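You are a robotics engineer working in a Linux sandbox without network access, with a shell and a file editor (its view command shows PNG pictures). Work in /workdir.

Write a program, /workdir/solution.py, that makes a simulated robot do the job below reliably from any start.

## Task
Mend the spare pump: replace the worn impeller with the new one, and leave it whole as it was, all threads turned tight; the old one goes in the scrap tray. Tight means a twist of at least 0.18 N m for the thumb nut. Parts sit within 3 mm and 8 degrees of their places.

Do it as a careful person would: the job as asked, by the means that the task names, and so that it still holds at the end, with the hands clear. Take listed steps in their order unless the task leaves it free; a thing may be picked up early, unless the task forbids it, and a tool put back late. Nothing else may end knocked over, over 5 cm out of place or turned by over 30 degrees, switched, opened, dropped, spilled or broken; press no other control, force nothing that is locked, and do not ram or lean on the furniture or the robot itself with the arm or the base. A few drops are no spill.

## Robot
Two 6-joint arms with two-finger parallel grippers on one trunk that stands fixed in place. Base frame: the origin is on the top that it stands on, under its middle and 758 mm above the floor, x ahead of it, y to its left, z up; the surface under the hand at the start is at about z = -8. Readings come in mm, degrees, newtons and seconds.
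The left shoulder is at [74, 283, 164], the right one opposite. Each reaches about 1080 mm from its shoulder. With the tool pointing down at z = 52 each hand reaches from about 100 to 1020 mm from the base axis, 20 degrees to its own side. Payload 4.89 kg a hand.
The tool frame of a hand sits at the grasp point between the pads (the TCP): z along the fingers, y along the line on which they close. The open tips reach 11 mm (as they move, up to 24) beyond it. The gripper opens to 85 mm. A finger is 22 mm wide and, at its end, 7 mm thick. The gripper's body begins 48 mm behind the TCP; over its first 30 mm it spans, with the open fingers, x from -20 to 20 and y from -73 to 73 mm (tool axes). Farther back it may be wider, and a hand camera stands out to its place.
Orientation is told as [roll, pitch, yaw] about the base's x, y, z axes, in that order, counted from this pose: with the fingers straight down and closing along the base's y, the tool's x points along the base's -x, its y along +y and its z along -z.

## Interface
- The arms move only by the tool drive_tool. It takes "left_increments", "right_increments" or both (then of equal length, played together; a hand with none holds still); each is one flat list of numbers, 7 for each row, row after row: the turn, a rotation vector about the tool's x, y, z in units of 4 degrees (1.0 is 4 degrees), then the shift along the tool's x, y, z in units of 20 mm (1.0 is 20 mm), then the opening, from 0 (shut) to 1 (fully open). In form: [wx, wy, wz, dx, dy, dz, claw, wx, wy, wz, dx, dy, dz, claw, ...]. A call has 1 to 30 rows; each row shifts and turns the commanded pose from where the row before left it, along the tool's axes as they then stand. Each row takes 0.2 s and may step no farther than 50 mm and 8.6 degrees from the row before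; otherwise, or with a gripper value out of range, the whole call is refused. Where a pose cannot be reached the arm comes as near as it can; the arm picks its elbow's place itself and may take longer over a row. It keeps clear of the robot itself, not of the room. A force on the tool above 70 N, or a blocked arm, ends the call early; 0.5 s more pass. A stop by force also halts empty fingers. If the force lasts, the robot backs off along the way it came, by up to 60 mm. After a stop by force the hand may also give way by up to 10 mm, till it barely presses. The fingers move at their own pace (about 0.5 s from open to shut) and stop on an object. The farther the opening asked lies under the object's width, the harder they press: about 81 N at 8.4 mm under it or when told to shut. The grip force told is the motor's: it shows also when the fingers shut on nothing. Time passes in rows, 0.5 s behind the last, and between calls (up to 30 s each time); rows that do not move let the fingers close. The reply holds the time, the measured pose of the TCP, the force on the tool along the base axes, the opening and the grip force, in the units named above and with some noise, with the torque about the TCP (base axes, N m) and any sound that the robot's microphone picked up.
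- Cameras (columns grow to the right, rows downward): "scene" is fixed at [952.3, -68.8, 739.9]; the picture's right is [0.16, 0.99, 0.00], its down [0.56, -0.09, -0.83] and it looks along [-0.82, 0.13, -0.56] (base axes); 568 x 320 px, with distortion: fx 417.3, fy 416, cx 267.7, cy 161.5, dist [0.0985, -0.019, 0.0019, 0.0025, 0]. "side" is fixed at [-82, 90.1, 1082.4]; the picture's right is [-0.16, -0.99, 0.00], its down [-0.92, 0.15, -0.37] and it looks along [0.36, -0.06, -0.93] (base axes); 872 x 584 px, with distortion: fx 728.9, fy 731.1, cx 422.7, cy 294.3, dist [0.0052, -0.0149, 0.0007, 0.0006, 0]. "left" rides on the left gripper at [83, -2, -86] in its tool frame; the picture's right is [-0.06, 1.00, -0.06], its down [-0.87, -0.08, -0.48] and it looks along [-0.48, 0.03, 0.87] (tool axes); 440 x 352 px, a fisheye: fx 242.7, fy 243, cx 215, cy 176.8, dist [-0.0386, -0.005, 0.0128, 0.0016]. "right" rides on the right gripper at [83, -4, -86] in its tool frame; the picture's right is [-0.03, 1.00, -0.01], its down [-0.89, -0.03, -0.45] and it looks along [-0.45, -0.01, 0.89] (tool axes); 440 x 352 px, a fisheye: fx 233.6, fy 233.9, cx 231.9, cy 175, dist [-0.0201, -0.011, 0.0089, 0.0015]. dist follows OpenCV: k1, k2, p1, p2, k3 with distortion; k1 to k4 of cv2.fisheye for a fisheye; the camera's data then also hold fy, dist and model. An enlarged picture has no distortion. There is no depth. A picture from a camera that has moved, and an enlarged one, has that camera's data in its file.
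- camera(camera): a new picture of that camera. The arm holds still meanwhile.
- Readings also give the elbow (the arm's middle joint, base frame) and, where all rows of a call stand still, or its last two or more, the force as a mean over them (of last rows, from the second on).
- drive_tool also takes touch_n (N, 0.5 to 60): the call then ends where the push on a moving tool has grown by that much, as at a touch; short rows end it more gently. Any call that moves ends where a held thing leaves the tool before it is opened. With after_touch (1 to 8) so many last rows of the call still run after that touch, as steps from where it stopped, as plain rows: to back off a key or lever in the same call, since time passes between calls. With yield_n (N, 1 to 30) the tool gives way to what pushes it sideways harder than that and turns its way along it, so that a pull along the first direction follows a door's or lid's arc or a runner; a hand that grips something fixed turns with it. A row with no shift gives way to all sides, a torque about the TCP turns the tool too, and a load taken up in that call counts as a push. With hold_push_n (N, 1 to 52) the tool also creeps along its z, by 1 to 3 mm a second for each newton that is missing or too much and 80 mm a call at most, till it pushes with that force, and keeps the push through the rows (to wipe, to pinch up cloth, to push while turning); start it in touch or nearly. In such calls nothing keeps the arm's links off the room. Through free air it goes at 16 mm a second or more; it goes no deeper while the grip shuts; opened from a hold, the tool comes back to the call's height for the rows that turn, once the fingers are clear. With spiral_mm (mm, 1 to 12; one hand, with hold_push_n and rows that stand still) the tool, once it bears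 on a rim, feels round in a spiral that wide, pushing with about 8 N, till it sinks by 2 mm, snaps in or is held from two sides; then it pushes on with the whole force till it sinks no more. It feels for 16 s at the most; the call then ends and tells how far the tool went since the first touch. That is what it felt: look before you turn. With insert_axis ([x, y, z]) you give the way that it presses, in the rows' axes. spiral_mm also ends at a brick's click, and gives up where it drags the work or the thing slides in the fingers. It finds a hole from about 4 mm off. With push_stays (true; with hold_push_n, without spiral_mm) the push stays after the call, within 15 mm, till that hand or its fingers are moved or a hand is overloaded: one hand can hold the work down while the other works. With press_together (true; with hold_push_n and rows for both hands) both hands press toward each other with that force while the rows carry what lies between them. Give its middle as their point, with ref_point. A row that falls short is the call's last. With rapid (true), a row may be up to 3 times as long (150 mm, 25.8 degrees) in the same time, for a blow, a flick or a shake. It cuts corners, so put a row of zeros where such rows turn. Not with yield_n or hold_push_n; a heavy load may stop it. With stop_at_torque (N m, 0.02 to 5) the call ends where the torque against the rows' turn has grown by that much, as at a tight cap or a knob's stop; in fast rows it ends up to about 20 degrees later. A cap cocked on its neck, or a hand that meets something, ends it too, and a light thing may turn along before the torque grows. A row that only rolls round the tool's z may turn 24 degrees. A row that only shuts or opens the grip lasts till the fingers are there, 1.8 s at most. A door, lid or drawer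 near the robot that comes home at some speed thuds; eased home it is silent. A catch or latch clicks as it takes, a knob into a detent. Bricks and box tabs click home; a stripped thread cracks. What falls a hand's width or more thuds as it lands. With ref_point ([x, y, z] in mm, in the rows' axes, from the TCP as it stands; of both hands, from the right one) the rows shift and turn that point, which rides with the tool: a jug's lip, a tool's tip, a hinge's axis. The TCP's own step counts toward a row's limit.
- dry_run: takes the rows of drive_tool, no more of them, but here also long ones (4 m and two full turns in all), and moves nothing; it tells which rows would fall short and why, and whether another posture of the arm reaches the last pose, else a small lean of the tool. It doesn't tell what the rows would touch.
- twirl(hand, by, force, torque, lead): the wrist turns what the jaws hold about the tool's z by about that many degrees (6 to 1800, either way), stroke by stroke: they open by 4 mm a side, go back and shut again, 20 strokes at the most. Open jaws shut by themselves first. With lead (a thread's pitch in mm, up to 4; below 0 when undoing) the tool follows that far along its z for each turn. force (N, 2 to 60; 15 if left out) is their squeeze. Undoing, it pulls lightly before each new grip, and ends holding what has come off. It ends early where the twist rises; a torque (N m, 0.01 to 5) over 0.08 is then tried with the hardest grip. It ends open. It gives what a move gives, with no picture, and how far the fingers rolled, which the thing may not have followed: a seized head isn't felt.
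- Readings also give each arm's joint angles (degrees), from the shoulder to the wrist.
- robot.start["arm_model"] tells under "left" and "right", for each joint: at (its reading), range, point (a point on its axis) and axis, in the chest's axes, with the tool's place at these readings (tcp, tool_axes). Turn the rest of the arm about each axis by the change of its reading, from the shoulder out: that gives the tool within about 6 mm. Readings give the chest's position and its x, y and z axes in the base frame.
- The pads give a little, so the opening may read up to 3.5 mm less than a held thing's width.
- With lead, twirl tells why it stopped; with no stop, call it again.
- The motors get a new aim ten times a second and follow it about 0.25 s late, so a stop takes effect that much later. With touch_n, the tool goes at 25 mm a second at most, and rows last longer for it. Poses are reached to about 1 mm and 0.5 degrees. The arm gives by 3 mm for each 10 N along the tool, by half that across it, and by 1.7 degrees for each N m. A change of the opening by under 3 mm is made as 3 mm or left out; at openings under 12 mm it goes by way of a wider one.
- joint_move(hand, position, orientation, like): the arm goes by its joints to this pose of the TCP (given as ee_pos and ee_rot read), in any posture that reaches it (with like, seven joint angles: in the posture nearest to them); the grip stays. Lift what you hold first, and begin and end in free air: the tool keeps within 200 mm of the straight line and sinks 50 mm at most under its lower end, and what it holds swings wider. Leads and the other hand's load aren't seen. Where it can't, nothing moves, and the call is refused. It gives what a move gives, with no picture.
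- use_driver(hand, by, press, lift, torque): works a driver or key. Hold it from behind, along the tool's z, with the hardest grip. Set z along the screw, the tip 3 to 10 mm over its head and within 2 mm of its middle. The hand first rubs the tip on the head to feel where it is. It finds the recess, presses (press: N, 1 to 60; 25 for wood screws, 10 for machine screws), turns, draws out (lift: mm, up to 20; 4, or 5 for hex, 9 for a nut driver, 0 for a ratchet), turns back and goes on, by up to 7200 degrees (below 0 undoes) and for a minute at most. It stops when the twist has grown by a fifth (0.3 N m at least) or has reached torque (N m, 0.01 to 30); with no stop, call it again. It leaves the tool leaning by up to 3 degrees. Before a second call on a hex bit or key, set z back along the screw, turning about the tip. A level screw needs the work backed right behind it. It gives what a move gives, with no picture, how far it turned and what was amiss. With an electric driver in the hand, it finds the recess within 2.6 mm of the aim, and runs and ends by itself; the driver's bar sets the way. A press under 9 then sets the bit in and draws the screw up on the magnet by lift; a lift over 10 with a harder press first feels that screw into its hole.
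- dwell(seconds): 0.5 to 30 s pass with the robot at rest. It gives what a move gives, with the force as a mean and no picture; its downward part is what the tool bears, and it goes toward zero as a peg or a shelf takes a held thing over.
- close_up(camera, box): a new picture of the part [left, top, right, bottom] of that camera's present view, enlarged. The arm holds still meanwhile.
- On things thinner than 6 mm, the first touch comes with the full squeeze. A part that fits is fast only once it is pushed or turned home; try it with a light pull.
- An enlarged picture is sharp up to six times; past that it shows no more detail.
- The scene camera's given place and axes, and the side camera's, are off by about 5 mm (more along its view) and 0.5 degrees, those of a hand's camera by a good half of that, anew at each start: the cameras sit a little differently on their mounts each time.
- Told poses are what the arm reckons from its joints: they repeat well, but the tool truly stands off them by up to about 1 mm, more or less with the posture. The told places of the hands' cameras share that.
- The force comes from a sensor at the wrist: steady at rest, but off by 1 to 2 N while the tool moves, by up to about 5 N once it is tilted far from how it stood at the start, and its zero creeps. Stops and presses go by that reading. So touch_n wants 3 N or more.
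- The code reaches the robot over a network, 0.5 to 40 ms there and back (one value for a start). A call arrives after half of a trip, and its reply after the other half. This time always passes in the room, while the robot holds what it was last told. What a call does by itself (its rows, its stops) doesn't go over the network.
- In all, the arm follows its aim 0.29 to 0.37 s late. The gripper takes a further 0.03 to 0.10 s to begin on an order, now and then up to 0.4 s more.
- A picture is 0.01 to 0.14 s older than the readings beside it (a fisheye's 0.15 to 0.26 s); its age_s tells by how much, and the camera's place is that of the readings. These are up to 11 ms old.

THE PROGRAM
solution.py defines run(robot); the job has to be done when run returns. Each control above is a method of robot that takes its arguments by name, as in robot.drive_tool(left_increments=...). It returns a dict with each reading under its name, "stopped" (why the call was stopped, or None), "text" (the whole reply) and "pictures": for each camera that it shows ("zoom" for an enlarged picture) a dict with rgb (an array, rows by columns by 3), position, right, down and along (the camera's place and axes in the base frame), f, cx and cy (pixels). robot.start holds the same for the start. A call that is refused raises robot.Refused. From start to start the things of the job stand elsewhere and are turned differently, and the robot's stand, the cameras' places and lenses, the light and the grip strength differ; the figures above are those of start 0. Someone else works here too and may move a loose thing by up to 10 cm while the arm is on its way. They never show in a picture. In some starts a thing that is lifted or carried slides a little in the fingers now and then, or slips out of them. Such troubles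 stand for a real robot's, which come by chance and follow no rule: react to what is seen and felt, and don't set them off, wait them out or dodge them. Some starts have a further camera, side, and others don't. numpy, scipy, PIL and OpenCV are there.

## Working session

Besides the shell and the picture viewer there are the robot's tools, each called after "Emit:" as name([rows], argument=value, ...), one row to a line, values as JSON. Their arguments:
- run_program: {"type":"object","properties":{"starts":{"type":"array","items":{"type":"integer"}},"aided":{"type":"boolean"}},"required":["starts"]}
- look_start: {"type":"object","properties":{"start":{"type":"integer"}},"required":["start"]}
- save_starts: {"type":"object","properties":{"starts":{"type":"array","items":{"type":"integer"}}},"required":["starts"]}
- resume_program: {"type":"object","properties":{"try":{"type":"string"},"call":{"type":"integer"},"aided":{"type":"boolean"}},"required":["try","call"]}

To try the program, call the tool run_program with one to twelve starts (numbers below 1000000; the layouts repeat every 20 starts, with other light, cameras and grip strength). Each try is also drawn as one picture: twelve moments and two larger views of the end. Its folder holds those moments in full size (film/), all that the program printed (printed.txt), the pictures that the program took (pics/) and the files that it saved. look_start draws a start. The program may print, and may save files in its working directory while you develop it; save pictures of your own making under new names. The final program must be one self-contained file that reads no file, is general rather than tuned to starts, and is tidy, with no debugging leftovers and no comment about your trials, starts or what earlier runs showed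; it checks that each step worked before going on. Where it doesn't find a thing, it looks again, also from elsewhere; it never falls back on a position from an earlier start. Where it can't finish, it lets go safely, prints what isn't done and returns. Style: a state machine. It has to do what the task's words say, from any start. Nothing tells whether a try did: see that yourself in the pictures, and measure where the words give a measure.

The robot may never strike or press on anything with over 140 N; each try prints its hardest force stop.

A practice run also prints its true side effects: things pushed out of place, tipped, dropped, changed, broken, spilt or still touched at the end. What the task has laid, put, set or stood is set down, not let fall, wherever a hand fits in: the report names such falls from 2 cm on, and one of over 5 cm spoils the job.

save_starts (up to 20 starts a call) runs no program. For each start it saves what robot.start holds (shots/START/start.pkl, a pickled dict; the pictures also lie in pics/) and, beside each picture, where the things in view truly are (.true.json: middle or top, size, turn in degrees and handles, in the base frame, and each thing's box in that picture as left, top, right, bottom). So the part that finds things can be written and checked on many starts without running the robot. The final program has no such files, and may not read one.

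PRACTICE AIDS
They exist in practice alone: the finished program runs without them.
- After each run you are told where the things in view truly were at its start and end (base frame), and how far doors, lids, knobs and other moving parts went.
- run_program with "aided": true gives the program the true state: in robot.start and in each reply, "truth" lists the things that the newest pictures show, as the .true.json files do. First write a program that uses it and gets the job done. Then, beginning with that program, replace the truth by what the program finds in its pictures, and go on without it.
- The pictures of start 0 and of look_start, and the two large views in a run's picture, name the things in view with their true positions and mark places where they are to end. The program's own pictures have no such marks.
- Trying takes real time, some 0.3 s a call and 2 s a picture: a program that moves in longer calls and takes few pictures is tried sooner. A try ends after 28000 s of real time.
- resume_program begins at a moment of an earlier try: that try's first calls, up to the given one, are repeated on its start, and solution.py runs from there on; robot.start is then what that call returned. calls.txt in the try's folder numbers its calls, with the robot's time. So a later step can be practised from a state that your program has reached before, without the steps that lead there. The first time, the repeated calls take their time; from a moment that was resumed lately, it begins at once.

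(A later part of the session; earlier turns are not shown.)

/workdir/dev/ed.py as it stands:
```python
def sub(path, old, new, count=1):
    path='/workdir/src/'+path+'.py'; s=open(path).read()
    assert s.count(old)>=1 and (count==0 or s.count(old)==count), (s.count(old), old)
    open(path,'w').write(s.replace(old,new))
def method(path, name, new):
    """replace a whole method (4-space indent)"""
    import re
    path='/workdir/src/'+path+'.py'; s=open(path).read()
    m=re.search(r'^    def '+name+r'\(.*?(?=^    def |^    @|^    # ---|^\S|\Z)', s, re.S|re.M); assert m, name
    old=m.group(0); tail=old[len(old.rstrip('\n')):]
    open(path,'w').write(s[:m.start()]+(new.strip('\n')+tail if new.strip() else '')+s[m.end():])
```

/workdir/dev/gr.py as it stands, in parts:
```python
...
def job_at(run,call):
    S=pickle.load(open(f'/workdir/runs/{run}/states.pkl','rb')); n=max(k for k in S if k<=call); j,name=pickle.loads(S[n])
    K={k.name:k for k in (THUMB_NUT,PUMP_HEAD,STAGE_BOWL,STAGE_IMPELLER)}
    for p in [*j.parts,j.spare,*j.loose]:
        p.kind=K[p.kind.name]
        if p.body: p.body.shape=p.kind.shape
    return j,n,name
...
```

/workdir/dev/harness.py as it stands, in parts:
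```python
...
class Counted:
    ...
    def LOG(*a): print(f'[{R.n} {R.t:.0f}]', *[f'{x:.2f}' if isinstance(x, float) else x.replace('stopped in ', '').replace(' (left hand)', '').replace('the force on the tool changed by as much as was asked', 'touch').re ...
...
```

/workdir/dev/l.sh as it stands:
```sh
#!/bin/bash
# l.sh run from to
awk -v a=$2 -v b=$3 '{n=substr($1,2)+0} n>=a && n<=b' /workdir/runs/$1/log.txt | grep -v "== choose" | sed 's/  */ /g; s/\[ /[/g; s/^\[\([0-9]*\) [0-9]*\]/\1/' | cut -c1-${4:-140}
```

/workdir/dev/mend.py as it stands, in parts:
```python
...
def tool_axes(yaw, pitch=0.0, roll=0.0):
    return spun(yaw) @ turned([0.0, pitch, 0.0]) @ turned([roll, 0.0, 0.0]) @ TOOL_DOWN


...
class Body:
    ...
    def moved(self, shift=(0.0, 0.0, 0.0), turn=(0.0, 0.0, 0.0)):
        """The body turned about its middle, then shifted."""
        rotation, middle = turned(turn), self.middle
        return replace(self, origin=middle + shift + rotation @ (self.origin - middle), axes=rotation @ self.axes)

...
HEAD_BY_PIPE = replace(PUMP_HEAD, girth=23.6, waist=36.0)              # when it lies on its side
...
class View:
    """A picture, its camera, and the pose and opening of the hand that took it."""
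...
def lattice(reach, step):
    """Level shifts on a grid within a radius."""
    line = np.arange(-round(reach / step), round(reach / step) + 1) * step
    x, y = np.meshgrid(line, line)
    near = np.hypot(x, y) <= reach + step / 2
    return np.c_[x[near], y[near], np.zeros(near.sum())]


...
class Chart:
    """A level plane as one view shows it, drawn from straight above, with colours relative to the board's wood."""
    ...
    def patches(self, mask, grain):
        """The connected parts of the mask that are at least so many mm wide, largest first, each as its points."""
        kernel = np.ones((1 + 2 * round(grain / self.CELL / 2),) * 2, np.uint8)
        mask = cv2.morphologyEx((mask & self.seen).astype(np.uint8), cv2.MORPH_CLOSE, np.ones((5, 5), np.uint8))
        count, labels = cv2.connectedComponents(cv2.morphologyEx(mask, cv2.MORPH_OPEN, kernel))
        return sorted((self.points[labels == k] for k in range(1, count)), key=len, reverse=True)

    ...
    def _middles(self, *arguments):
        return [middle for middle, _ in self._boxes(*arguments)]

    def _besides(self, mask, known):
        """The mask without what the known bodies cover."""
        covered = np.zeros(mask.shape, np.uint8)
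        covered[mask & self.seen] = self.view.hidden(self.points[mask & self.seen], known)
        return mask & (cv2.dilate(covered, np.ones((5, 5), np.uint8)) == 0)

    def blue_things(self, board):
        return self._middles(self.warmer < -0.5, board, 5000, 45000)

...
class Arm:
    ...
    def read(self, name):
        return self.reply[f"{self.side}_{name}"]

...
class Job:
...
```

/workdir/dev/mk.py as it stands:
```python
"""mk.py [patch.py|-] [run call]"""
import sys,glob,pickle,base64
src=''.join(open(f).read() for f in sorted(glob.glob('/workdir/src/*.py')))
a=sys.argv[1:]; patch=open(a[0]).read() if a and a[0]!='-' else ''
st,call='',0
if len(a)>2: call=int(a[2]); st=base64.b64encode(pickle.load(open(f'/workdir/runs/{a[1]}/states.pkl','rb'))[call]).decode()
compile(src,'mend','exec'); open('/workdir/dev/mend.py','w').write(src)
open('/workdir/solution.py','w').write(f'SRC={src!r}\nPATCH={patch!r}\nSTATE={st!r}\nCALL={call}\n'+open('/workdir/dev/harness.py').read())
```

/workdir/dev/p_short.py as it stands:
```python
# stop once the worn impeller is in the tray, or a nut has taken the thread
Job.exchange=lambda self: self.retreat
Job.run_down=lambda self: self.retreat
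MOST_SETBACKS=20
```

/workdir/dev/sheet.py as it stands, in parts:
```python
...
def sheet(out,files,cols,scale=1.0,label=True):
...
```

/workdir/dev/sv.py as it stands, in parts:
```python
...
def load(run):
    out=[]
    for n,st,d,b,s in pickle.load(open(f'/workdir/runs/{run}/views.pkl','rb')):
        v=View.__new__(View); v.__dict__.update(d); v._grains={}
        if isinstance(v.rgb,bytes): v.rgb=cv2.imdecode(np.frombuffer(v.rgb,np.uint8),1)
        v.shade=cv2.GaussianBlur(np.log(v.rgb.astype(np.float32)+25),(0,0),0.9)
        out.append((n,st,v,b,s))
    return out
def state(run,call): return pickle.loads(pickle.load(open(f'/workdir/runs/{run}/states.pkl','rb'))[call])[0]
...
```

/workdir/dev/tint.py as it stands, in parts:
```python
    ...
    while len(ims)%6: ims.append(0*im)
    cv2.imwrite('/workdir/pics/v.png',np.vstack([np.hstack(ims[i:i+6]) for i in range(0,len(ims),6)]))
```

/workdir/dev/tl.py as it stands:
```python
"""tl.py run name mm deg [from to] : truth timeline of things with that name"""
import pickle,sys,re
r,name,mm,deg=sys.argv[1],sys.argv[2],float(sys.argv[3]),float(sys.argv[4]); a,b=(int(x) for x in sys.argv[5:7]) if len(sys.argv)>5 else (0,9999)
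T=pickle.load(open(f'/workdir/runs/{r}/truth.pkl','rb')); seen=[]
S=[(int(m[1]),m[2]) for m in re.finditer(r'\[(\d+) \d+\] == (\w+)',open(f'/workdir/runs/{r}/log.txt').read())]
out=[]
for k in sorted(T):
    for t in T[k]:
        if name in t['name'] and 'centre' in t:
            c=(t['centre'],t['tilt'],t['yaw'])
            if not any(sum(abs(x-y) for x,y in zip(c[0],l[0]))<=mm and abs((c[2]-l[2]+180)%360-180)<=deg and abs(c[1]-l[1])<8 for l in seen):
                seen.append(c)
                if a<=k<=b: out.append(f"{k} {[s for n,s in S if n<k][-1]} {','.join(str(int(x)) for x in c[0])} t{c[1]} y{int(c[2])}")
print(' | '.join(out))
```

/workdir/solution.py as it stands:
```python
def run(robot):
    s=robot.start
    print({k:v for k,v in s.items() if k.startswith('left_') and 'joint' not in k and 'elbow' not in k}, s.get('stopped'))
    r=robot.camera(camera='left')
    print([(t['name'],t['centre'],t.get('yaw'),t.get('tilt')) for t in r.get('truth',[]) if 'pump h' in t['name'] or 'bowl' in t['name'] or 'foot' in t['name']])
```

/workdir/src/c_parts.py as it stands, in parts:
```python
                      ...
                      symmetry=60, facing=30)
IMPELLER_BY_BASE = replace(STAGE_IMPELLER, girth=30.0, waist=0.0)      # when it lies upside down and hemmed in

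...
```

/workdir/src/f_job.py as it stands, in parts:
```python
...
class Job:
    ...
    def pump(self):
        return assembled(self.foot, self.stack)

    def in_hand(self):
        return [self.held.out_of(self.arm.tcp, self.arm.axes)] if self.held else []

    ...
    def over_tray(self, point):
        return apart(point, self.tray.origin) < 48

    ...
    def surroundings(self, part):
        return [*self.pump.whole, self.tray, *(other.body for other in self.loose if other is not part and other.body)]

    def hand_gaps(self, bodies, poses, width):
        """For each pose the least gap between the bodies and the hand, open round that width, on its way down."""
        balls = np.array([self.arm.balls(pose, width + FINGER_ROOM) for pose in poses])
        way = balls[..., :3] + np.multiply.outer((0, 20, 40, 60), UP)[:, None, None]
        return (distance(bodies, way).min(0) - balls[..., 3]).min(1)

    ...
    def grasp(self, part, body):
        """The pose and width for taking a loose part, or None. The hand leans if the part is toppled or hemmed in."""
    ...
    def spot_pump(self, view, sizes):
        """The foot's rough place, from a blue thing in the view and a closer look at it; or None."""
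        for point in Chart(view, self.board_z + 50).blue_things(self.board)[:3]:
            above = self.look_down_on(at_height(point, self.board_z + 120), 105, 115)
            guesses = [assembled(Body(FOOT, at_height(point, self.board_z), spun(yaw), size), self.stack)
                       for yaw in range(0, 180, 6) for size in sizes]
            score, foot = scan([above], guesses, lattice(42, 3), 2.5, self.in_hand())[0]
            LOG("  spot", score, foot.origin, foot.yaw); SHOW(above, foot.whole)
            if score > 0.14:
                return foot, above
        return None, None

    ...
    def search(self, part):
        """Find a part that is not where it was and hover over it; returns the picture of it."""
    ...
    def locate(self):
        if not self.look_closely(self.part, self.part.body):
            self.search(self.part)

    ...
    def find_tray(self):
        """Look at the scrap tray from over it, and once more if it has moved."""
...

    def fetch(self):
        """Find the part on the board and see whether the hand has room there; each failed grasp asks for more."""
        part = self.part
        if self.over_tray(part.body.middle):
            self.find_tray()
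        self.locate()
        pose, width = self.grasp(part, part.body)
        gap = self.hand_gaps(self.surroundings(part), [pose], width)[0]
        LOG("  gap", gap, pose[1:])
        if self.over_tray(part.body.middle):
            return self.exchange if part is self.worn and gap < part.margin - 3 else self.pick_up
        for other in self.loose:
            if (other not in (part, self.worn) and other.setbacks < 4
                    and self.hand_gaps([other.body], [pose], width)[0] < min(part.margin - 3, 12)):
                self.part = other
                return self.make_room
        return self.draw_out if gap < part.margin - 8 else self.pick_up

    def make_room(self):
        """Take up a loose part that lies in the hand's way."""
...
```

```bash
cd /workdir && cat > /tmp/e6.py <<'E'
import sys
sys.path.insert(0,'/workdir/dev')
from ed import *
F='f_job'
method(F,'fetch','''
    def fetch(self):
        """Find the part and see whether the hand has room there; each failed grasp asks for more."""
        part = self.part
        if self.over_tray(part.body.middle):
            self.find_tray()
        self.locate()
        pose, width = self.grasp(part, part.body)
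        hemmed_in = self.hand_gaps(self.surroundings(part), [pose], width)[0] < part.margin - 8
        LOG("  gap", self.hand_gaps(self.surroundings(part), [pose], width)[0], np.array(pose[1:]), width)
        if self.over_tray(part.body.middle):
            return self.exchange if hemmed_in and part is self.worn else self.pick_up
        for other in self.loose:
            if (other not in (part, self.worn) and other.setbacks < 4
                    and self.hand_gaps([other.body], [pose], width)[0] < min(part.margin - 3, 12)):
                self.part = other
                return self.make_room
        return self.draw_out if hemmed_in else self.pick_up
''')
sub('c_parts','girth=30.0, waist=0.0)      #','girth=30.0, waist=-1.5)     #')
E
python3 /tmp/e6.py; python3 dev/mk.py dev/p_short.py 039_start148 409
```

```text
(no output)
```

Emit:
resume_program(try="039_start148", call=409, aided=true)

```text
start 148: the program ran to its end; ended at 1438 s after 54 calls; force stops 0; side effects: wp nut0 was dropped, not set down; picture: runs/051_start148/film.png
truly, at the start (base frame, mm): spare pump foot middle [347.0, 30.0, 67.0], turned -111.0 degrees; impeller middle [222.0, 211.0, 14.0], turned 19.0 degrees; stage bowl middle [346.0, 30.0, 61.0], turned -111.0 degrees; stage bowl middle [346.0, 30.0, 89.0], turned -111.0 degrees; pump head middle [346.0, 30.0, 122.0], turned -111.0 degrees; thumb nut middle [364.0, 76.0, 129.0], turned -111.0 degrees; thumb nut middle [329.0, -16.0, 129.0], turned -111.0 degrees; scrap top [330.0, -297.0, 5.0], turned -170.0 degrees; spare pump leaflet middle [582.0, -168.0, 121.0], turned -84.0 degrees; preserve jar middle [587.0, 298.0, 50.0], turned 22.0 degrees; scrap tray middle [330.0, -297.0, 14.0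], turned -170.0 degrees; starch bottle middle [493.0, 497.0, 109.0], turned -92.0 degrees
truly, at the end (base frame, mm): spare pump foot middle [346.0, 30.0, 67.0], turned -111.0 degrees; impeller middle [222.0, 211.0, 14.0], turned 19.0 degrees; stage bowl middle [270.0, -206.0, 18.0], turned -87.0 degrees; impeller middle [236.0, 40.0, 14.0], turned -76.0 degrees; stage bowl middle [336.0, 190.0, 18.0], turned -18.0 degrees; pump head middle [366.0, -159.0, 23.0], turned -36.0 degrees; thumb nut middle [256.0, 108.0, 9.0], turned -140.0 degrees; thumb nut middle [288.0, -91.0, 9.0], turned -30.0 degrees; worn impeller middle [316.0, -300.0, 18.0], turned 29.0 degrees; scrap top [317.0, -299.0, 5.0], turned -173.0 degrees; pump parts board middle [313.0, 12.0, -3.0], turned -80.0 degrees
set_aside: the hand was stopped on its way down: stopped in row 4 (left hand): the held thing left the tool; the commanded pose is now the measured one
END ok 463
```

```bash
cd /workdir && dev/l.sh 051_start148 409 560 110 | grep "==\|gap\|TROUB\|put " | tr '\n' ';' | cut -c1-1300; python3 dev/mk.py dev/p_short.py 039_start140 455
```

```text
409 == fetch impeller;414 gap -1.66 [-65.72 0. ] 30.70;414 == pick_up impeller;417 == set_aside impeller;419 TROUBLE the hand was stopped on its way down: row 4: the held thing left the tool;419 == recover impeller;421 == find_lost impeller;445 == fetch impeller;448 gap 23.03 [0.77 0. ] 17.39;448 == pick_up impeller;451 == discard impeller;458 put [315.95 -300.56 5.49] -1.15 0.82 [-60.1 -0.1 -0.3];462 == <lambda> impeller;462 == retreat impeller;
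```

Emit:
resume_program(try="039_start140", call=455, aided=true)

```text
start 140: the program ran to its end; ended at 1257 s after 58 calls; force stops 0; side effects: none; picture: runs/052_start140/film.png
truly, at the start (base frame, mm): spare pump foot middle [226.0, 86.0, 68.0], turned -146.0 degrees; impeller middle [204.0, -75.0, 13.0], turned 151.0 degrees; stage bowl middle [226.0, 86.0, 62.0], turned -146.0 degrees; stage bowl middle [226.0, 86.0, 91.0], turned -146.0 degrees; pump head middle [226.0, 86.0, 125.0], turned -146.0 degrees; thumb nut middle [265.0, 112.0, 135.0], turned 136.0 degrees; thumb nut middle [187.0, 60.0, 133.0], turned -44.0 degrees; scrap top [119.0, -225.0, 4.0], turned 80.0 degrees; spare pump leaflet middle [429.0, -286.0, 118.0], turned -107.0 degrees; grey primer tin middle [577.0, 124.0, 63.0], turned -66.0 degrees
truly, at the end (base frame, mm): spare pump foot middle [226.0, 86.0, 68.0], turned -145.0 degrees; impeller middle [226.0, 86.0, 59.0], turned -83.0 degrees; stage bowl middle [225.0, 86.0, 62.0], turned -145.0 degrees; stage bowl middle [225.0, 86.0, 91.0], turned -145.0 degrees; pump head middle [225.0, 86.0, 125.0], turned -145.0 degrees; thumb nut middle [264.0, 113.0, 140.0], turned -120.0 degrees; thumb nut middle [187.0, 59.0, 133.0], turned -103.0 degrees; worn impeller middle [121.0, -226.0, 17.0], turned 77.0 degrees; scrap top [119.0, -225.0, 4.0], turned 80.0 degrees; pump parts board middle [241.0, 60.0, -4.0], turned -106.0 degrees
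END ok 513
```

```bash
cd /workdir && dev/l.sh 052_start140 455 660 110 | grep "==\|gap\|TROUB\|drawn" | tr '\n' ';' | cut -c1-1500; echo; python3 dev/tl.py 052_start140 "thumb nut" 3 15 | cut -c1-800
```

```text
455 == fetch thumb nut;457 gap -1.32 [-8.02 30. ] 24.26;457 == pick_up thumb nut;460 == set_aside thumb nut;466 == fetch thumb nut;469 gap 36.25 [59.72 -33. ] 24.26;469 == pick_up thumb nut;473 == set_aside thumb nut;479 == fetch thumb nut;482 gap 6.33 [51.17 -33. ] 24.26;482 == pick_up thumb nut;485 == set_aside thumb nut;491 == fetch thumb nut;494 gap 22.65 [-182.01 0. ] 24.26;494 == pick_up thumb nut;497 == start_thread thumb nut;512 == <lambda> thumb nut;512 == retreat thumb nut;

456 fetch 250,90,138 t127 y16 | 456 fetch 187,59,133 t0 y-103 | 461 set_aside 276,-15,200 t179 y-138 | 462 set_aside 276,-14,67 t179 y-137 | 464 set_aside 276,-14,23 t179 y-137 | 465 set_aside 276,-15,10 t179 y-137 | 474 set_aside 252,-63,202 t97 y165 | 475 set_aside 251,-64,67 t97 y164 | 477 set_aside 250,-65,22 t98 y165 | 478 set_aside 250,-66,13 t98 y165 | 479 set_aside 254,-66,12 t90 y141 | 486 set_aside 275,-14,200 t8 y-98 | 487 set_aside 276,-14,63 t8 y-98 | 489 set_aside 276,-13,18 t8 y-98 | 490 set_aside 276,-14,9 t8 y-97 | 491 set_aside 275,-15,8 t0 y-97 | 498 start_thread 227,86,193 t0 y119 | 500 start_thread 225,86,193 t0 y-48 | 504 start_thread 263,113,196 t0 y-145 | 505 start_thread 264,112,168 t0 y-146 | 507 start_thread 265,113,152 t0 y-146 | 508 start_thread 264,113,143 t0 
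```

```bash
cd /workdir && grep -A1 "== fetch pump head" runs/03[0-9]_*/log.txt | grep recognise | grep " 1[12][0-9]\.[0-9]* \[" | cut -c1-130 | head; cat > dev/p_move.py <<'E'
# falsify the believed place of the pump before each state; draw each loose part once
_step=Job.step; DONE=set()
def step(self,state):
    n=state.__name__
    if n in ('lift_off','fit_on','start_thread'):
        self.foot=self.foot.moved((35,-30,0),(0,0,15))
    if n=='pick_up' and self.part not in DONE:
        DONE.add(self.part); state=self.draw_out; LOG('FORCED DRAW')
    if n=='run_down': return self.retreat
    return _step(self,state)
Job.step=step
E
python3 dev/mk.py dev/p_move.py
```

```text
runs/032_start69/log.txt-[402 1085]   recognise 0.80 [343.91 250.94  28.43] -167.44 122.80 []
runs/032_start69/log.txt-[418 1140]   recognise 0.80 [344.27 250.87  28.37] -164.77 123.10 []
runs/032_start69/log.txt-[434 1207]   recognise 0.74 [343.88 250.74  28.28] -164.93 123.11 []
runs/032_start69/log.txt-[450 1264]   recognise 0.74 [344.61 250.97  28.38] -164.80 123.10 []
runs/032_start69/log.txt-[466 1320]   recognise 0.79 [344.55 251.02  28.46] -164.93 123.16 []
runs/032_start69/log.txt-[482 1377]   recognise 0.77 [344.94 250.8   28.49] -164.71 123.11 []
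runs/032_start69/log.txt-[498 1434]   recognise 0.75 [344.99 250.96  28.44] -164.91 123.16 []
runs/032_start69/log.txt-[514 1491]   recognise 0.79 [344.37 251.07  28.33] -164.66 123.07 []
runs/032_start69/log.txt-[530 1547]   recognise 0.77 [344.87 250.81  28.41] -164.68 123.08 []
runs/033_start69/log.txt-[402 1089]   recognise 0.89 [345.09 254.01  28.44] -162.27 123.19 []
```

Emit:
run_program(starts=[172,177], aided=true)

```text
start 172: the program ran to its end; ended at 468 s after 236 calls; force stops 0; side effects: none; picture: runs/053_start172/film.png
truly, at the start (base frame, mm): spare pump foot middle [318.0, -51.0, 73.0], turned -49.0 degrees; impeller middle [291.0, 111.0, 19.0], turned -132.0 degrees; stage bowl middle [318.0, -51.0, 67.0], turned -49.0 degrees; stage bowl middle [318.0, -51.0, 95.0], turned -49.0 degrees; pump head middle [318.0, -51.0, 128.0], turned -49.0 degrees; thumb nut middle [286.0, -15.0, 136.0], turned 55.0 degrees; thumb nut middle [349.0, -88.0, 137.0], turned 51.0 degrees; scrap top [285.0, -285.0, 9.0], turned 88.0 degrees; spare pump leaflet middle [599.0, -285.0, 123.0], turned -79.0 degrees; light bulb box middle [532.0, 69.0, 45.0], turned 14.0 degrees; scrap tray middle [285.0, -285.0, 17.0], turned 88.0 degrees; preserve jar middle [526.0, 378.0, 109.0], turned -49.0 degrees
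truly, at the end (base frame, mm): spare pump foot middle [318.0, -51.0, 73.0], turned -49.0 degrees; impeller middle [291.0, 111.0, 19.0], turned -132.0 degrees; stage bowl middle [318.0, -52.0, 67.0], turned -49.0 degrees; impeller middle [318.0, -51.0, 91.0], turned -49.0 degrees; stage bowl middle [318.0, -52.0, 95.0], turned -49.0 degrees; pump head middle [298.0, 228.0, 28.0], turned -13.0 degrees; thumb nut middle [266.0, -162.0, 14.0], turned 124.0 degrees; thumb nut middle [227.0, 48.0, 14.0], turned 115.0 degrees; scrap top [286.0, -285.0, 9.0], turned 88.0 degrees; pump parts board middle [295.0, -9.0, 2.0], turned -82.0 degrees; light bulb box middle [532.0, 69.0, 45.0], turned 14.0 degrees
lift_off: the pump is not to be found
lift_off: the pump is not to be found
lift_off: the pump is not to be found
lift_off: the pump is not to be found
lift_off: the pump is not to be found
lift_off: the pump is not to be found
lift_off: the pump is not to be found
lift_off: the left hand did not get to [ 597. -292.  217.]: it fell short
lift_off: the left hand did not get to [ 632. -322.  217.]: it fell short
lift_off: the left hand did not get to [ 667. -352.  217.]: it fell short
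lift_off: the left hand did not get to [ 702. -382.  217.]: it fell short
Not done: the worn impeller is not in the scrap tray; the new impeller is not fitted; the pump is not whole; the thumb nuts are not tight
END ok 236

start 177: the program ran to its end; ended at 494 s after 238 calls; force stops 0; side effects: none; picture: runs/053_start177/film.png
truly, at the start (base frame, mm): spare pump foot middle [316.0, -8.0, 64.0], turned -61.0 degrees; impeller middle [207.0, 202.0, 17.0], turned 81.0 degrees; stage bowl middle [315.0, -8.0, 59.0], turned -61.0 degrees; stage bowl middle [315.0, -8.0, 83.0], turned -61.0 degrees; pump head middle [315.0, -8.0, 112.0], turned -61.0 degrees; thumb nut middle [294.0, 31.0, 120.0], turned -89.0 degrees; thumb nut middle [337.0, -47.0, 120.0], turned 52.0 degrees; scrap top [294.0, -268.0, 10.0], turned -161.0 degrees; spare pump leaflet middle [569.0, -102.0, 120.0], turned -77.0 degrees; tomato seedling middle [498.0, 186.0, 55.0], turned 159.0 degrees; scrap tray middle [294.0, -268.0, 19.0], turned -161.0 degrees; pump parts board middle [288.0, 38.0, 2.0], turned -81.0 degrees
truly, at the end (base frame, mm): spare pump foot middle [315.0, -7.0, 64.0], turned -61.0 degrees; impeller middle [207.0, 202.0, 17.0], turned 81.0 degrees; stage bowl middle [315.0, -8.0, 59.0], turned -61.0 degrees; impeller middle [315.0, -8.0, 80.0], turned -61.0 degrees; stage bowl middle [315.0, -8.0, 83.0], turned -61.0 degrees; pump head middle [315.0, 193.0, 25.0], turned -19.0 degrees; thumb nut middle [266.0, 102.0, 13.0], turned -76.0 degrees; thumb nut middle [345.0, -127.0, 13.0], turned 101.0 degrees; scrap top [293.0, -268.0, 10.0], turned -161.0 degrees; pump parts board middle [288.0, 38.0, 2.0], turned -81.0 degrees
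lift_off: the pump is not to be found
lift_off: the pump is not to be found
lift_off: the pump is not to be found
lift_off: the pump is not to be found
lift_off: the pump is not to be found
lift_off: the pump is not to be found
lift_off: the pump is not to be found
lift_off: the pump is not to be found
lift_off: the left hand did not get to [ 630. -277.  202.]: it fell short
lift_off: the left hand did not get to [ 665. -307.  202.]: it fell short
lift_off: the left hand did not get to [ 700. -337.  202.]: it fell short
Not done: the worn impeller is not in the scrap tray; the new impeller is not fitted; the pump is not whole; the thumb nuts are not tight
END ok 238
```

```bash
cd /workdir && for r in 172 177; do grep -A9 "== lift_off" runs/053_start$r/log.txt | head -24 | cut -c1-110 | grep -v "pump [0-9]"; done; sed -n 1,50p src/d_vision2.py; ls runs/053_start172/pics | grep "left.png" | head -8 | tr '\n' ' '; sed -n 1,40p src/d_vision.py
```

```text
[92 228] == lift_off pump head
[98 240]   spot 0.26 [317.95 -51.8    5.39] 132.00
[106 256]   grip [-0.39 -0.17  0.4 ] [-0.43  0.13  0.86] 0.35 38.50
--
[113 278] == lift_off stage bowl
[121 291]   spot 0.10 [294.18 225.29   5.39] 138.00
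[125 299] TROUBLE the pump is not to be found
[125 299] == recover stage bowl
[127 300] == choose stage bowl
[127 300] == lift_off stage bowl
[101 268] == lift_off pump head
[107 280]   spot 0.26 [314.88  -8.45   6.19] 120.00
[115 298]   grip [0.15 0.14 0.65] [ 0.21 -0.58  0.34] 0.57 79.80
--
[122 319] == lift_off stage bowl
[132 336] TROUBLE the pump is not to be found
[132 336] == recover stage bowl
[134 337] == choose stage bowl
[134 337] == lift_off stage bowl
class Chart:
    """A level plane as one view shows it, drawn from straight above, with colours relative to the board's wood."""

    CELL = 2.0
    PLANE = np.stack(np.meshgrid(np.arange(20, 620, CELL), np.arange(-640, 640, CELL), 0.0, indexing="ij"), -1)[:, :, 0]

    def __init__(self, view, z):
        self.view, self.z, self.points = view, z, self.PLANE + z * UP
        pixels = view.project(self.points)
        self.seen = view.shows(pixels)
        red, green, blue = view.colours(pixels)
        glow = np.where(self.seen, green + 3 * np.minimum(red - blue, 2 * (green - blue)), -np.inf)
        wood = glow >= np.percentile(glow[self.seen], 86)
        self.redder, self.yellower, self.lighter = (
            tint - np.median(tint[wood]) for tint in (red - green, green - blue, green))
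        self.warmer = self.redder + self.yellower

    def patches(self, mask, grain):
        """The connected parts of the mask that are at least so many mm wide, largest first, each as its points."""
        kernel = np.ones((1 + 2 * round(grain / self.CELL / 2),) * 2, np.uint8)
        mask = cv2.morphologyEx((mask & self.seen).astype(np.uint8), cv2.MORPH_CLOSE, np.ones((5, 5), np.uint8))
        count, labels = cv2.connectedComponents(cv2.morphologyEx(mask, cv2.MORPH_OPEN, kernel))
        return sorted((self.points[labels == k] for k in range(1, count)), key=len, reverse=True)

    def board(self):
        """The outline of the wooden board, or None."""
        wooden = (cv2.blur(self.warmer, (5, 5)) > -0.09) & (self.lighter + self.redder > -0.9)
        best, outline = 0, None
        for patch, yaw in itertools.product(self.patches(wooden, 24)[:1], range(90)):
            own, spans = patch @ spun(yaw)[:, :2], []
            for column in own.T:
                counts, bounds = np.histogram(column, np.arange(-900, 900, 3 * self.CELL))
                full = np.flatnonzero(counts > 0.4 * counts.max())
                spans.append((bounds[full[0]], bounds[full[-1] + 1]))
            low, high = np.transpose(spans)
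            cover = 2 * ((own > low) & (own < high)).all(1).sum() - np.prod(high - low) / self.CELL ** 2
            if cover > best and 160 < min(high - low) < 320 and 480 < max(high - low) < 900:
                corners = np.array([low, (high[0], low[1]), high, (low[0], high[1])])
                best, outline = cover, Polygon(corners @ spun(yaw)[:2, :2].T)
        return outline

    def _boxes(self, mask, board, least, most, grain=6):
        """Middle and yaw of each patch of that size on or by the board."""
        boxes = [cv2.minAreaRect(patch[:, :2].astype(np.float32))
                 for patch in self.patches(mask, grain) if least < len(patch) * self.CELL ** 2 < most]
        return [(at_height(middle, self.z), yaw) for middle, _, yaw in boxes if board.depth(np.array(middle)) > -100]

    def _middles(self, *arguments):
        return [middle for middle, _ in self._boxes(*arguments)]

000_left.png 004_left.png 123_left.png 147_left.png 149_left.png 154_left.png 156_left.png 162_left.png # ---------------------------------------------------------------- seeing

def sample(image, pixels):
    flat = pixels.reshape(-1, pixels.shape[-2], 2).astype(np.float32)
    values = cv2.remap(image, flat, None, cv2.INTER_LINEAR, borderMode=cv2.BORDER_CONSTANT)
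    return values.reshape(pixels.shape[:-1] + image.shape[2:])


class View:
    """A picture, its camera, and the pose and opening of the hand that took it."""

    def __init__(self, picture, tcp, axes, width):
        self.rgb = np.ascontiguousarray(picture["rgb"])
        self.size = np.array(self.rgb.shape[1::-1])
        self.told_eye = np.array(picture["position"], float)
        self.told_axes = np.array([picture[key] for key in ("right", "down", "along")], float).T
        self.focal = np.array([picture["f"], picture.get("fy", picture["f"])])
        self.centre = np.array([picture["cx"], picture["cy"]])
        self.fisheye = list(picture["dist"]) if picture.get("model") == "fisheye" else None
        self.fingers = Body(fingers_shape(width), tcp, axes, np.ones(3))
        self.shade = cv2.GaussianBlur(np.log(self.rgb.astype(np.float32) + 25), (0, 0), 0.9)
        self._grains = {}
        self.mount(np.zeros(6))

    def mount(self, error):
        """Correct the told camera by a shift and a turn along its own axes."""
        self.eye = self.told_eye + self.told_axes @ error[:3]
        self.axes = self.told_axes @ turned(error[3:])
        return self

    def project(self, points):
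        local = (points - self.eye) @ self.axes
        if self.fisheye is None:
            return self.centre + self.focal * local[..., :2] / np.maximum(local[..., 2:], 1.0)
        angle = np.arctan2(np.linalg.norm(local[..., :2], axis=-1, keepdims=True), local[..., 2:])
        bent = angle * np.polyval([*self.fisheye[::-1], 1.0], np.minimum(angle, 1.2) ** 2)
        return self.centre + self.focal * bent * unit(local[..., :2])

    def shows(self, pixels, margin=2):
        return ((pixels > margin) & (pixels < self.size - 1 - margin)).all(-1)
```

```bash
cd /workdir && cat > /tmp/t8.py <<'E'
import sys,glob,json
sys.path.insert(0,'/workdir/dev')
from gr import *
ims=[]
for run in ('053_start172','053_start177'):
    j,n,name=job_at(run,125)
    for f in sorted(glob.glob(f'/workdir/runs/{run}/pics/*_left.png'))[3:7]:
        d=json.load(open(f[:-3]+'json')); d['rgb']=cv2.imread(f)[...,::-1]
        v=View(d,np.array(d['position'])+[83,0,-86],tool_axes(0),85)
        for z in (50,15):
            c=Chart(v,j.board_z+z)
            print(run,z,[(len(p)*4,np.round(cv2.minAreaRect(p[:,:2].astype(np.float32))[0]).tolist()) for p in c.patches(c.warmer<-.5,6)[:4]])
        ims.append(cv2.resize(cv2.imread(f),(330,264)))
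sheet('/workdir/pics/v.png',ims,4)
E
python3 /tmp/t8.py
```

```text
053_start172 50 [(4472, [297.0, 211.0]), (3912, [289.0, -22.0]), (676, [315.0, -96.0]), (364, [370.0, -64.0])]
053_start172 15 [(5144, [304.0, 227.0]), (4556, [296.0, -24.0]), (800, [324.0, -106.0]), (436, [383.0, -69.0])]
053_start172 50 [(5072, [297.0, 221.0]), (4268, [295.0, -12.0]), (980, [362.0, -49.0])]
053_start172 15 [(5896, [302.0, 227.0]), (4936, [299.0, -25.0]), (1168, [371.0, -65.0])]
053_start172 50 [(2616, [290.0, -33.0]), (2428, [313.0, 198.0]), (1124, [547.0, -408.0]), (980, [362.0, -75.0])]
053_start172 15 [(3024, [283.0, -17.0]), (2784, [319.0, 225.0]), (1264, [570.0, -429.0]), (1104, [371.0, -67.0])]
053_start172 50 [(3544, [296.0, -20.0]), (1456, [368.0, -62.0]), (956, [550.0, -406.0]), (376, [324.0, -103.0])]
053_start172 15 [(3968, [295.0, -22.0]), (1656, [372.0, -67.0]), (1168, [568.0, -438.0]), (428, [324.0, -109.0])]
053_start177 50 [(4448, [305.0, 181.0]), (3032, [285.0, 24.0]), (1032, [300.0, -47.0]), (936, [507.0, -228.0])]
053_start177 15 [(5124, [312.0, 196.0]), (3524, [291.0, 26.0]), (1152, [306.0, -51.0]), (1024, [530.0, -246.0])]
053_start177 50 [(4548, [306.0, 191.0]), (3404, [289.0, 34.0]), (1108, [514.0, -219.0]), (612, [349.0, -12.0])]
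053_start177 15 [(5300, [311.0, 194.0]), (4032, [292.0, 25.0]), (1296, [535.0, -249.0]), (716, [357.0, -25.0])]
053_start177 50 [(3036, [315.0, 169.0]), (2072, [520.0, -235.0]), (1000, [273.0, 12.0]), (984, [298.0, -56.0])]
053_start177 15 [(3420, [321.0, 195.0]), (2332, [541.0, -243.0]), (1184, [275.0, 24.0]), (1072, [302.0, -50.0])]
053_start177 50 [(2672, [292.0, 26.0]), (1216, [344.0, 172.0]), (956, [517.0, -227.0]), (944, [352.0, -24.0])]
053_start177 15 [(3028, [290.0, 28.0]), (1392, [346.0, 185.0]), (1108, [532.0, -243.0]), (1060, [355.0, -25.0])]
```

```bash
cd /workdir && cat > /tmp/e7.py <<'E'
import sys
sys.path.insert(0,'/workdir/dev')
from ed import *
F='f_job'
sub('d_vision2','''    def blue_things(self, board):
        return self._middles(self.warmer < -0.5, board, 5000, 45000)''','''    def blue_things(self, board, known):
        return self._middles(self._besides(self.warmer < -0.5, known), board, 1800, 45000)''')
sub(F,'''        for point in Chart(view, self.board_z + 50).blue_things(self.board)[:3]:''','''        known = [*self.in_hand(), *self.lying(besides=self.part)]
        for point in Chart(view, self.board_z + 50).blue_things(self.board, known)[:3]:''')
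sub(F,'lattice(42, 3), 2.5','lattice(57, 3), 2.5')
method(F,'surroundings','''
    def lying(self, besides):
        return [part.body for part in self.loose if part is not besides and part.body]

    def surroundings(self, part):
        return [*self.pump.whole, self.tray, *self.lying(besides=part)]
''')
E
python3 /tmp/e7.py; echo "MOST_SETBACKS=3" >> dev/p_move.py; python3 dev/mk.py dev/p_move.py
```

```text
(no output)
```

Emit:
run_program(starts=[172,169], aided=true)

```text
start 172: the program ran to its end; ended at 1051 s after 447 calls; force stops 0; side effects: none; picture: runs/054_start172/film.png
truly, at the start (base frame, mm): spare pump foot middle [318.0, -51.0, 73.0], turned -49.0 degrees; impeller middle [291.0, 111.0, 19.0], turned -132.0 degrees; stage bowl middle [318.0, -51.0, 67.0], turned -49.0 degrees; stage bowl middle [318.0, -51.0, 95.0], turned -49.0 degrees; pump head middle [318.0, -51.0, 128.0], turned -49.0 degrees; thumb nut middle [286.0, -15.0, 136.0], turned 55.0 degrees; thumb nut middle [349.0, -88.0, 137.0], turned 51.0 degrees; scrap top [285.0, -285.0, 9.0], turned 88.0 degrees; spare pump leaflet middle [599.0, -285.0, 123.0], turned -79.0 degrees; light bulb box middle [532.0, 69.0, 45.0], turned 14.0 degrees; scrap tray middle [285.0, -285.0, 17.0], turned 88.0 degrees; preserve jar middle [526.0, 378.0, 109.0], turned -49.0 degrees
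truly, at the end (base frame, mm): spare pump foot middle [318.0, -52.0, 73.0], turned -49.0 degrees; impeller middle [318.0, -52.0, 64.0], turned -109.0 degrees; stage bowl middle [318.0, -53.0, 67.0], turned -46.0 degrees; stage bowl middle [318.0, -53.0, 95.0], turned -54.0 degrees; pump head middle [317.0, -52.0, 128.0], turned -49.0 degrees; thumb nut middle [267.0, -163.0, 14.0], turned 126.0 degrees; thumb nut middle [349.0, -88.0, 142.0], turned -49.0 degrees; worn impeller middle [286.0, -284.0, 22.0], turned -93.0 degrees; scrap top [286.0, -286.0, 9.0], turned 88.0 degrees; pump parts board middle [295.0, -10.0, 2.0], turned -82.0 degrees; light bulb box middle [532.0, 69.0, 45.0], turned 14.0 degrees
END ok 447

start 169: the program ran to its end; ended at 1137 s after 459 calls; force stops 0; side effects: none; picture: runs/054_start169/film.png
truly, at the start (base frame, mm): spare pump foot middle [319.0, -28.0, 73.0], turned -78.0 degrees; impeller middle [252.0, 221.0, 19.0], turned -84.0 degrees; stage bowl middle [319.0, -28.0, 67.0], turned -78.0 degrees; stage bowl middle [319.0, -28.0, 94.0], turned -78.0 degrees; pump head middle [319.0, -28.0, 128.0], turned -78.0 degrees; thumb nut middle [308.0, 20.0, 135.0], turned -78.0 degrees; thumb nut middle [329.0, -77.0, 135.0], turned -78.0 degrees; scrap top [288.0, -260.0, 10.0], turned 94.0 degrees; spare pump leaflet middle [618.0, -239.0, 127.0], turned -85.0 degrees; pump parts board middle [318.0, 49.0, 2.0], turned -86.0 degrees; scrap tray middle [288.0, -260.0, 19.0], turned 94.0 degrees
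truly, at the end (base frame, mm): spare pump foot middle [320.0, -29.0, 73.0], turned -78.0 degrees; impeller middle [320.0, -29.0, 64.0], turned 161.0 degrees; stage bowl middle [319.0, -29.0, 67.0], turned -81.0 degrees; stage bowl middle [320.0, -29.0, 94.0], turned -73.0 degrees; pump head middle [320.0, -29.0, 128.0], turned -79.0 degrees; thumb nut middle [280.0, 102.0, 14.0], turned -97.0 degrees; thumb nut middle [330.0, -77.0, 142.0], turned 99.0 degrees; worn impeller middle [289.0, -261.0, 23.0], turned -91.0 degrees; scrap top [289.0, -261.0, 10.0], turned 94.0 degrees; pump parts board middle [319.0, 48.0, 2.0], turned -86.0 degrees
END ok 459
```

```bash
cd /workdir && for r in 172 169; do awk '/== /{s=$4" "$5" "$6} / spot /{printf "%s:%s; ", s,$4} /TROUBLE/{printf "\n%s\n",substr($0,1,120)}' runs/054_start$r/log.txt; echo; grep -A4 " drawn" runs/054_start$r/log.txt | grep "drawn\|recog" | cut -c1-100; done
```

```text
survey impeller :0.25; lift_off pump head:0.25; lift_off stage bowl:0.10; lift_off stage bowl:0.27; lift_off impeller :0.10; lift_off impeller :0.25; lift_off stage bowl:0.11; lift_off stage bowl:0.26; lift_off impeller :0.23; fit_on impeller :0.24; fit_on stage bowl:0.09; fit_on stage bowl:0.25; fit_on impeller :0.10; fit_on impeller :0.26; fit_on stage bowl:0.10; fit_on stage bowl:0.25; fit_on pump head:0.17; start_thread thumb nut:0.24; 
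[236 555]   drawn [ 7. 14.  0.] [ 7.38 13.81 -0.29] [ 0.3 -1.1  1.8]
[240 564]   recognise 0.76 [293.62 115.09  18.97] -13.50 0.00 []
[270 636]   drawn [-35. -14.   0.] [-34.72 -14.25  -6.34] [0.  0.4 1.8]
[274 645]   recognise 0.91 [171.17 134.11  22.66] 144.58 0.00 []
[306 721]   drawn [35.  7.  0.] [34.13  8.14 -0.83] [ 0.3  0.3 -1.5]
[310 730]   recognise 0.24 [377.55  73.81  25.3 ] 72.80 89.24 []
[347 824]   drawn [35.  0.  0.] [34.34  0.48 -6.14] [-0.9 -1.2  1.4]
[351 833]   recognise 0.90 [ 417.63 -173.18   22.66] 160.12 0.00 []
[382 906]   drawn [-14.  35.   0.] [-13.77  35.26  -0.15] [ 1.1 -1.7  1.8]
[386 914]   recognise 0.97 [289.66 247.74  28.34] 167.73 0.00 []
[420 994]   drawn [-14.  35.   0.] [-13.73  35.3   -0.11] [ 0.7 -0.6  2.2]
[424 1003]   recognise 0.81 [216.64  76.29  13.9 ] -35.31 0.00 []
survey impeller :0.28; lift_off pump head:0.26; lift_off stage bowl:0.10; lift_off stage bowl:0.25; lift_off impeller :0.10; lift_off impeller :0.22; lift_off stage bowl:0.11; lift_off stage bowl:0.24; lift_off impeller :0.23; fit_on impeller :0.22; fit_on stage bowl:0.24; fit_on impeller :0.11; fit_on impeller :0.23; fit_on stage bowl:0.09; fit_on stage bowl:0.22; fit_on pump head:0.09; fit_on pump head:0.16; start_thread thumb nut:0.27; 
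[248 631]   drawn [-35.  14.   0.] [-34.66  14.43  -0.14] [ 0.  -1.   2.7]
[252 642]   recognise 0.73 [229.48 230.66  19.67] -24.80 0.00 []
[283 723]   drawn [ 28. -21.   0.] [ 28.48 -20.11  -6.25] [-1.3 -0.4  2.2]
[287 732]   recognise 0.81 [ 437.44 -277.95   23.26] 126.92 0.00 []
[317 805]   drawn [7. 0. 0.] [ 6.8  -0.93 -0.29] [-1.4 -1.   1.3]
[321 815]   recognise 0.79 [ 312.43 -157.85   19.86] 95.18 0.00 []
[352 889]   drawn [ 35. -14.   0.] [ 34.5  -13.85  -5.83] [-1.2 -0.6  1.7]
[356 899]   recognise 0.88 [ 433.45 -172.12   23.34] 162.11 0.00 []
[387 976]   drawn [14. 35.  0.] [13.9  34.71 -0.12] [-1.4 -1.2  1.4]
[391 984]   recognise 0.94 [379.34 253.76  28.96] 170.56 0.00 []
[432 1078]   drawn [14. 35.  0.] [14.11 34.26 -0.01] [-0.2 -1.4  2.5]
[436 1088]   recognise 0.79 [370.55 148.11  14.7 ] -57.61 0.00 []
```

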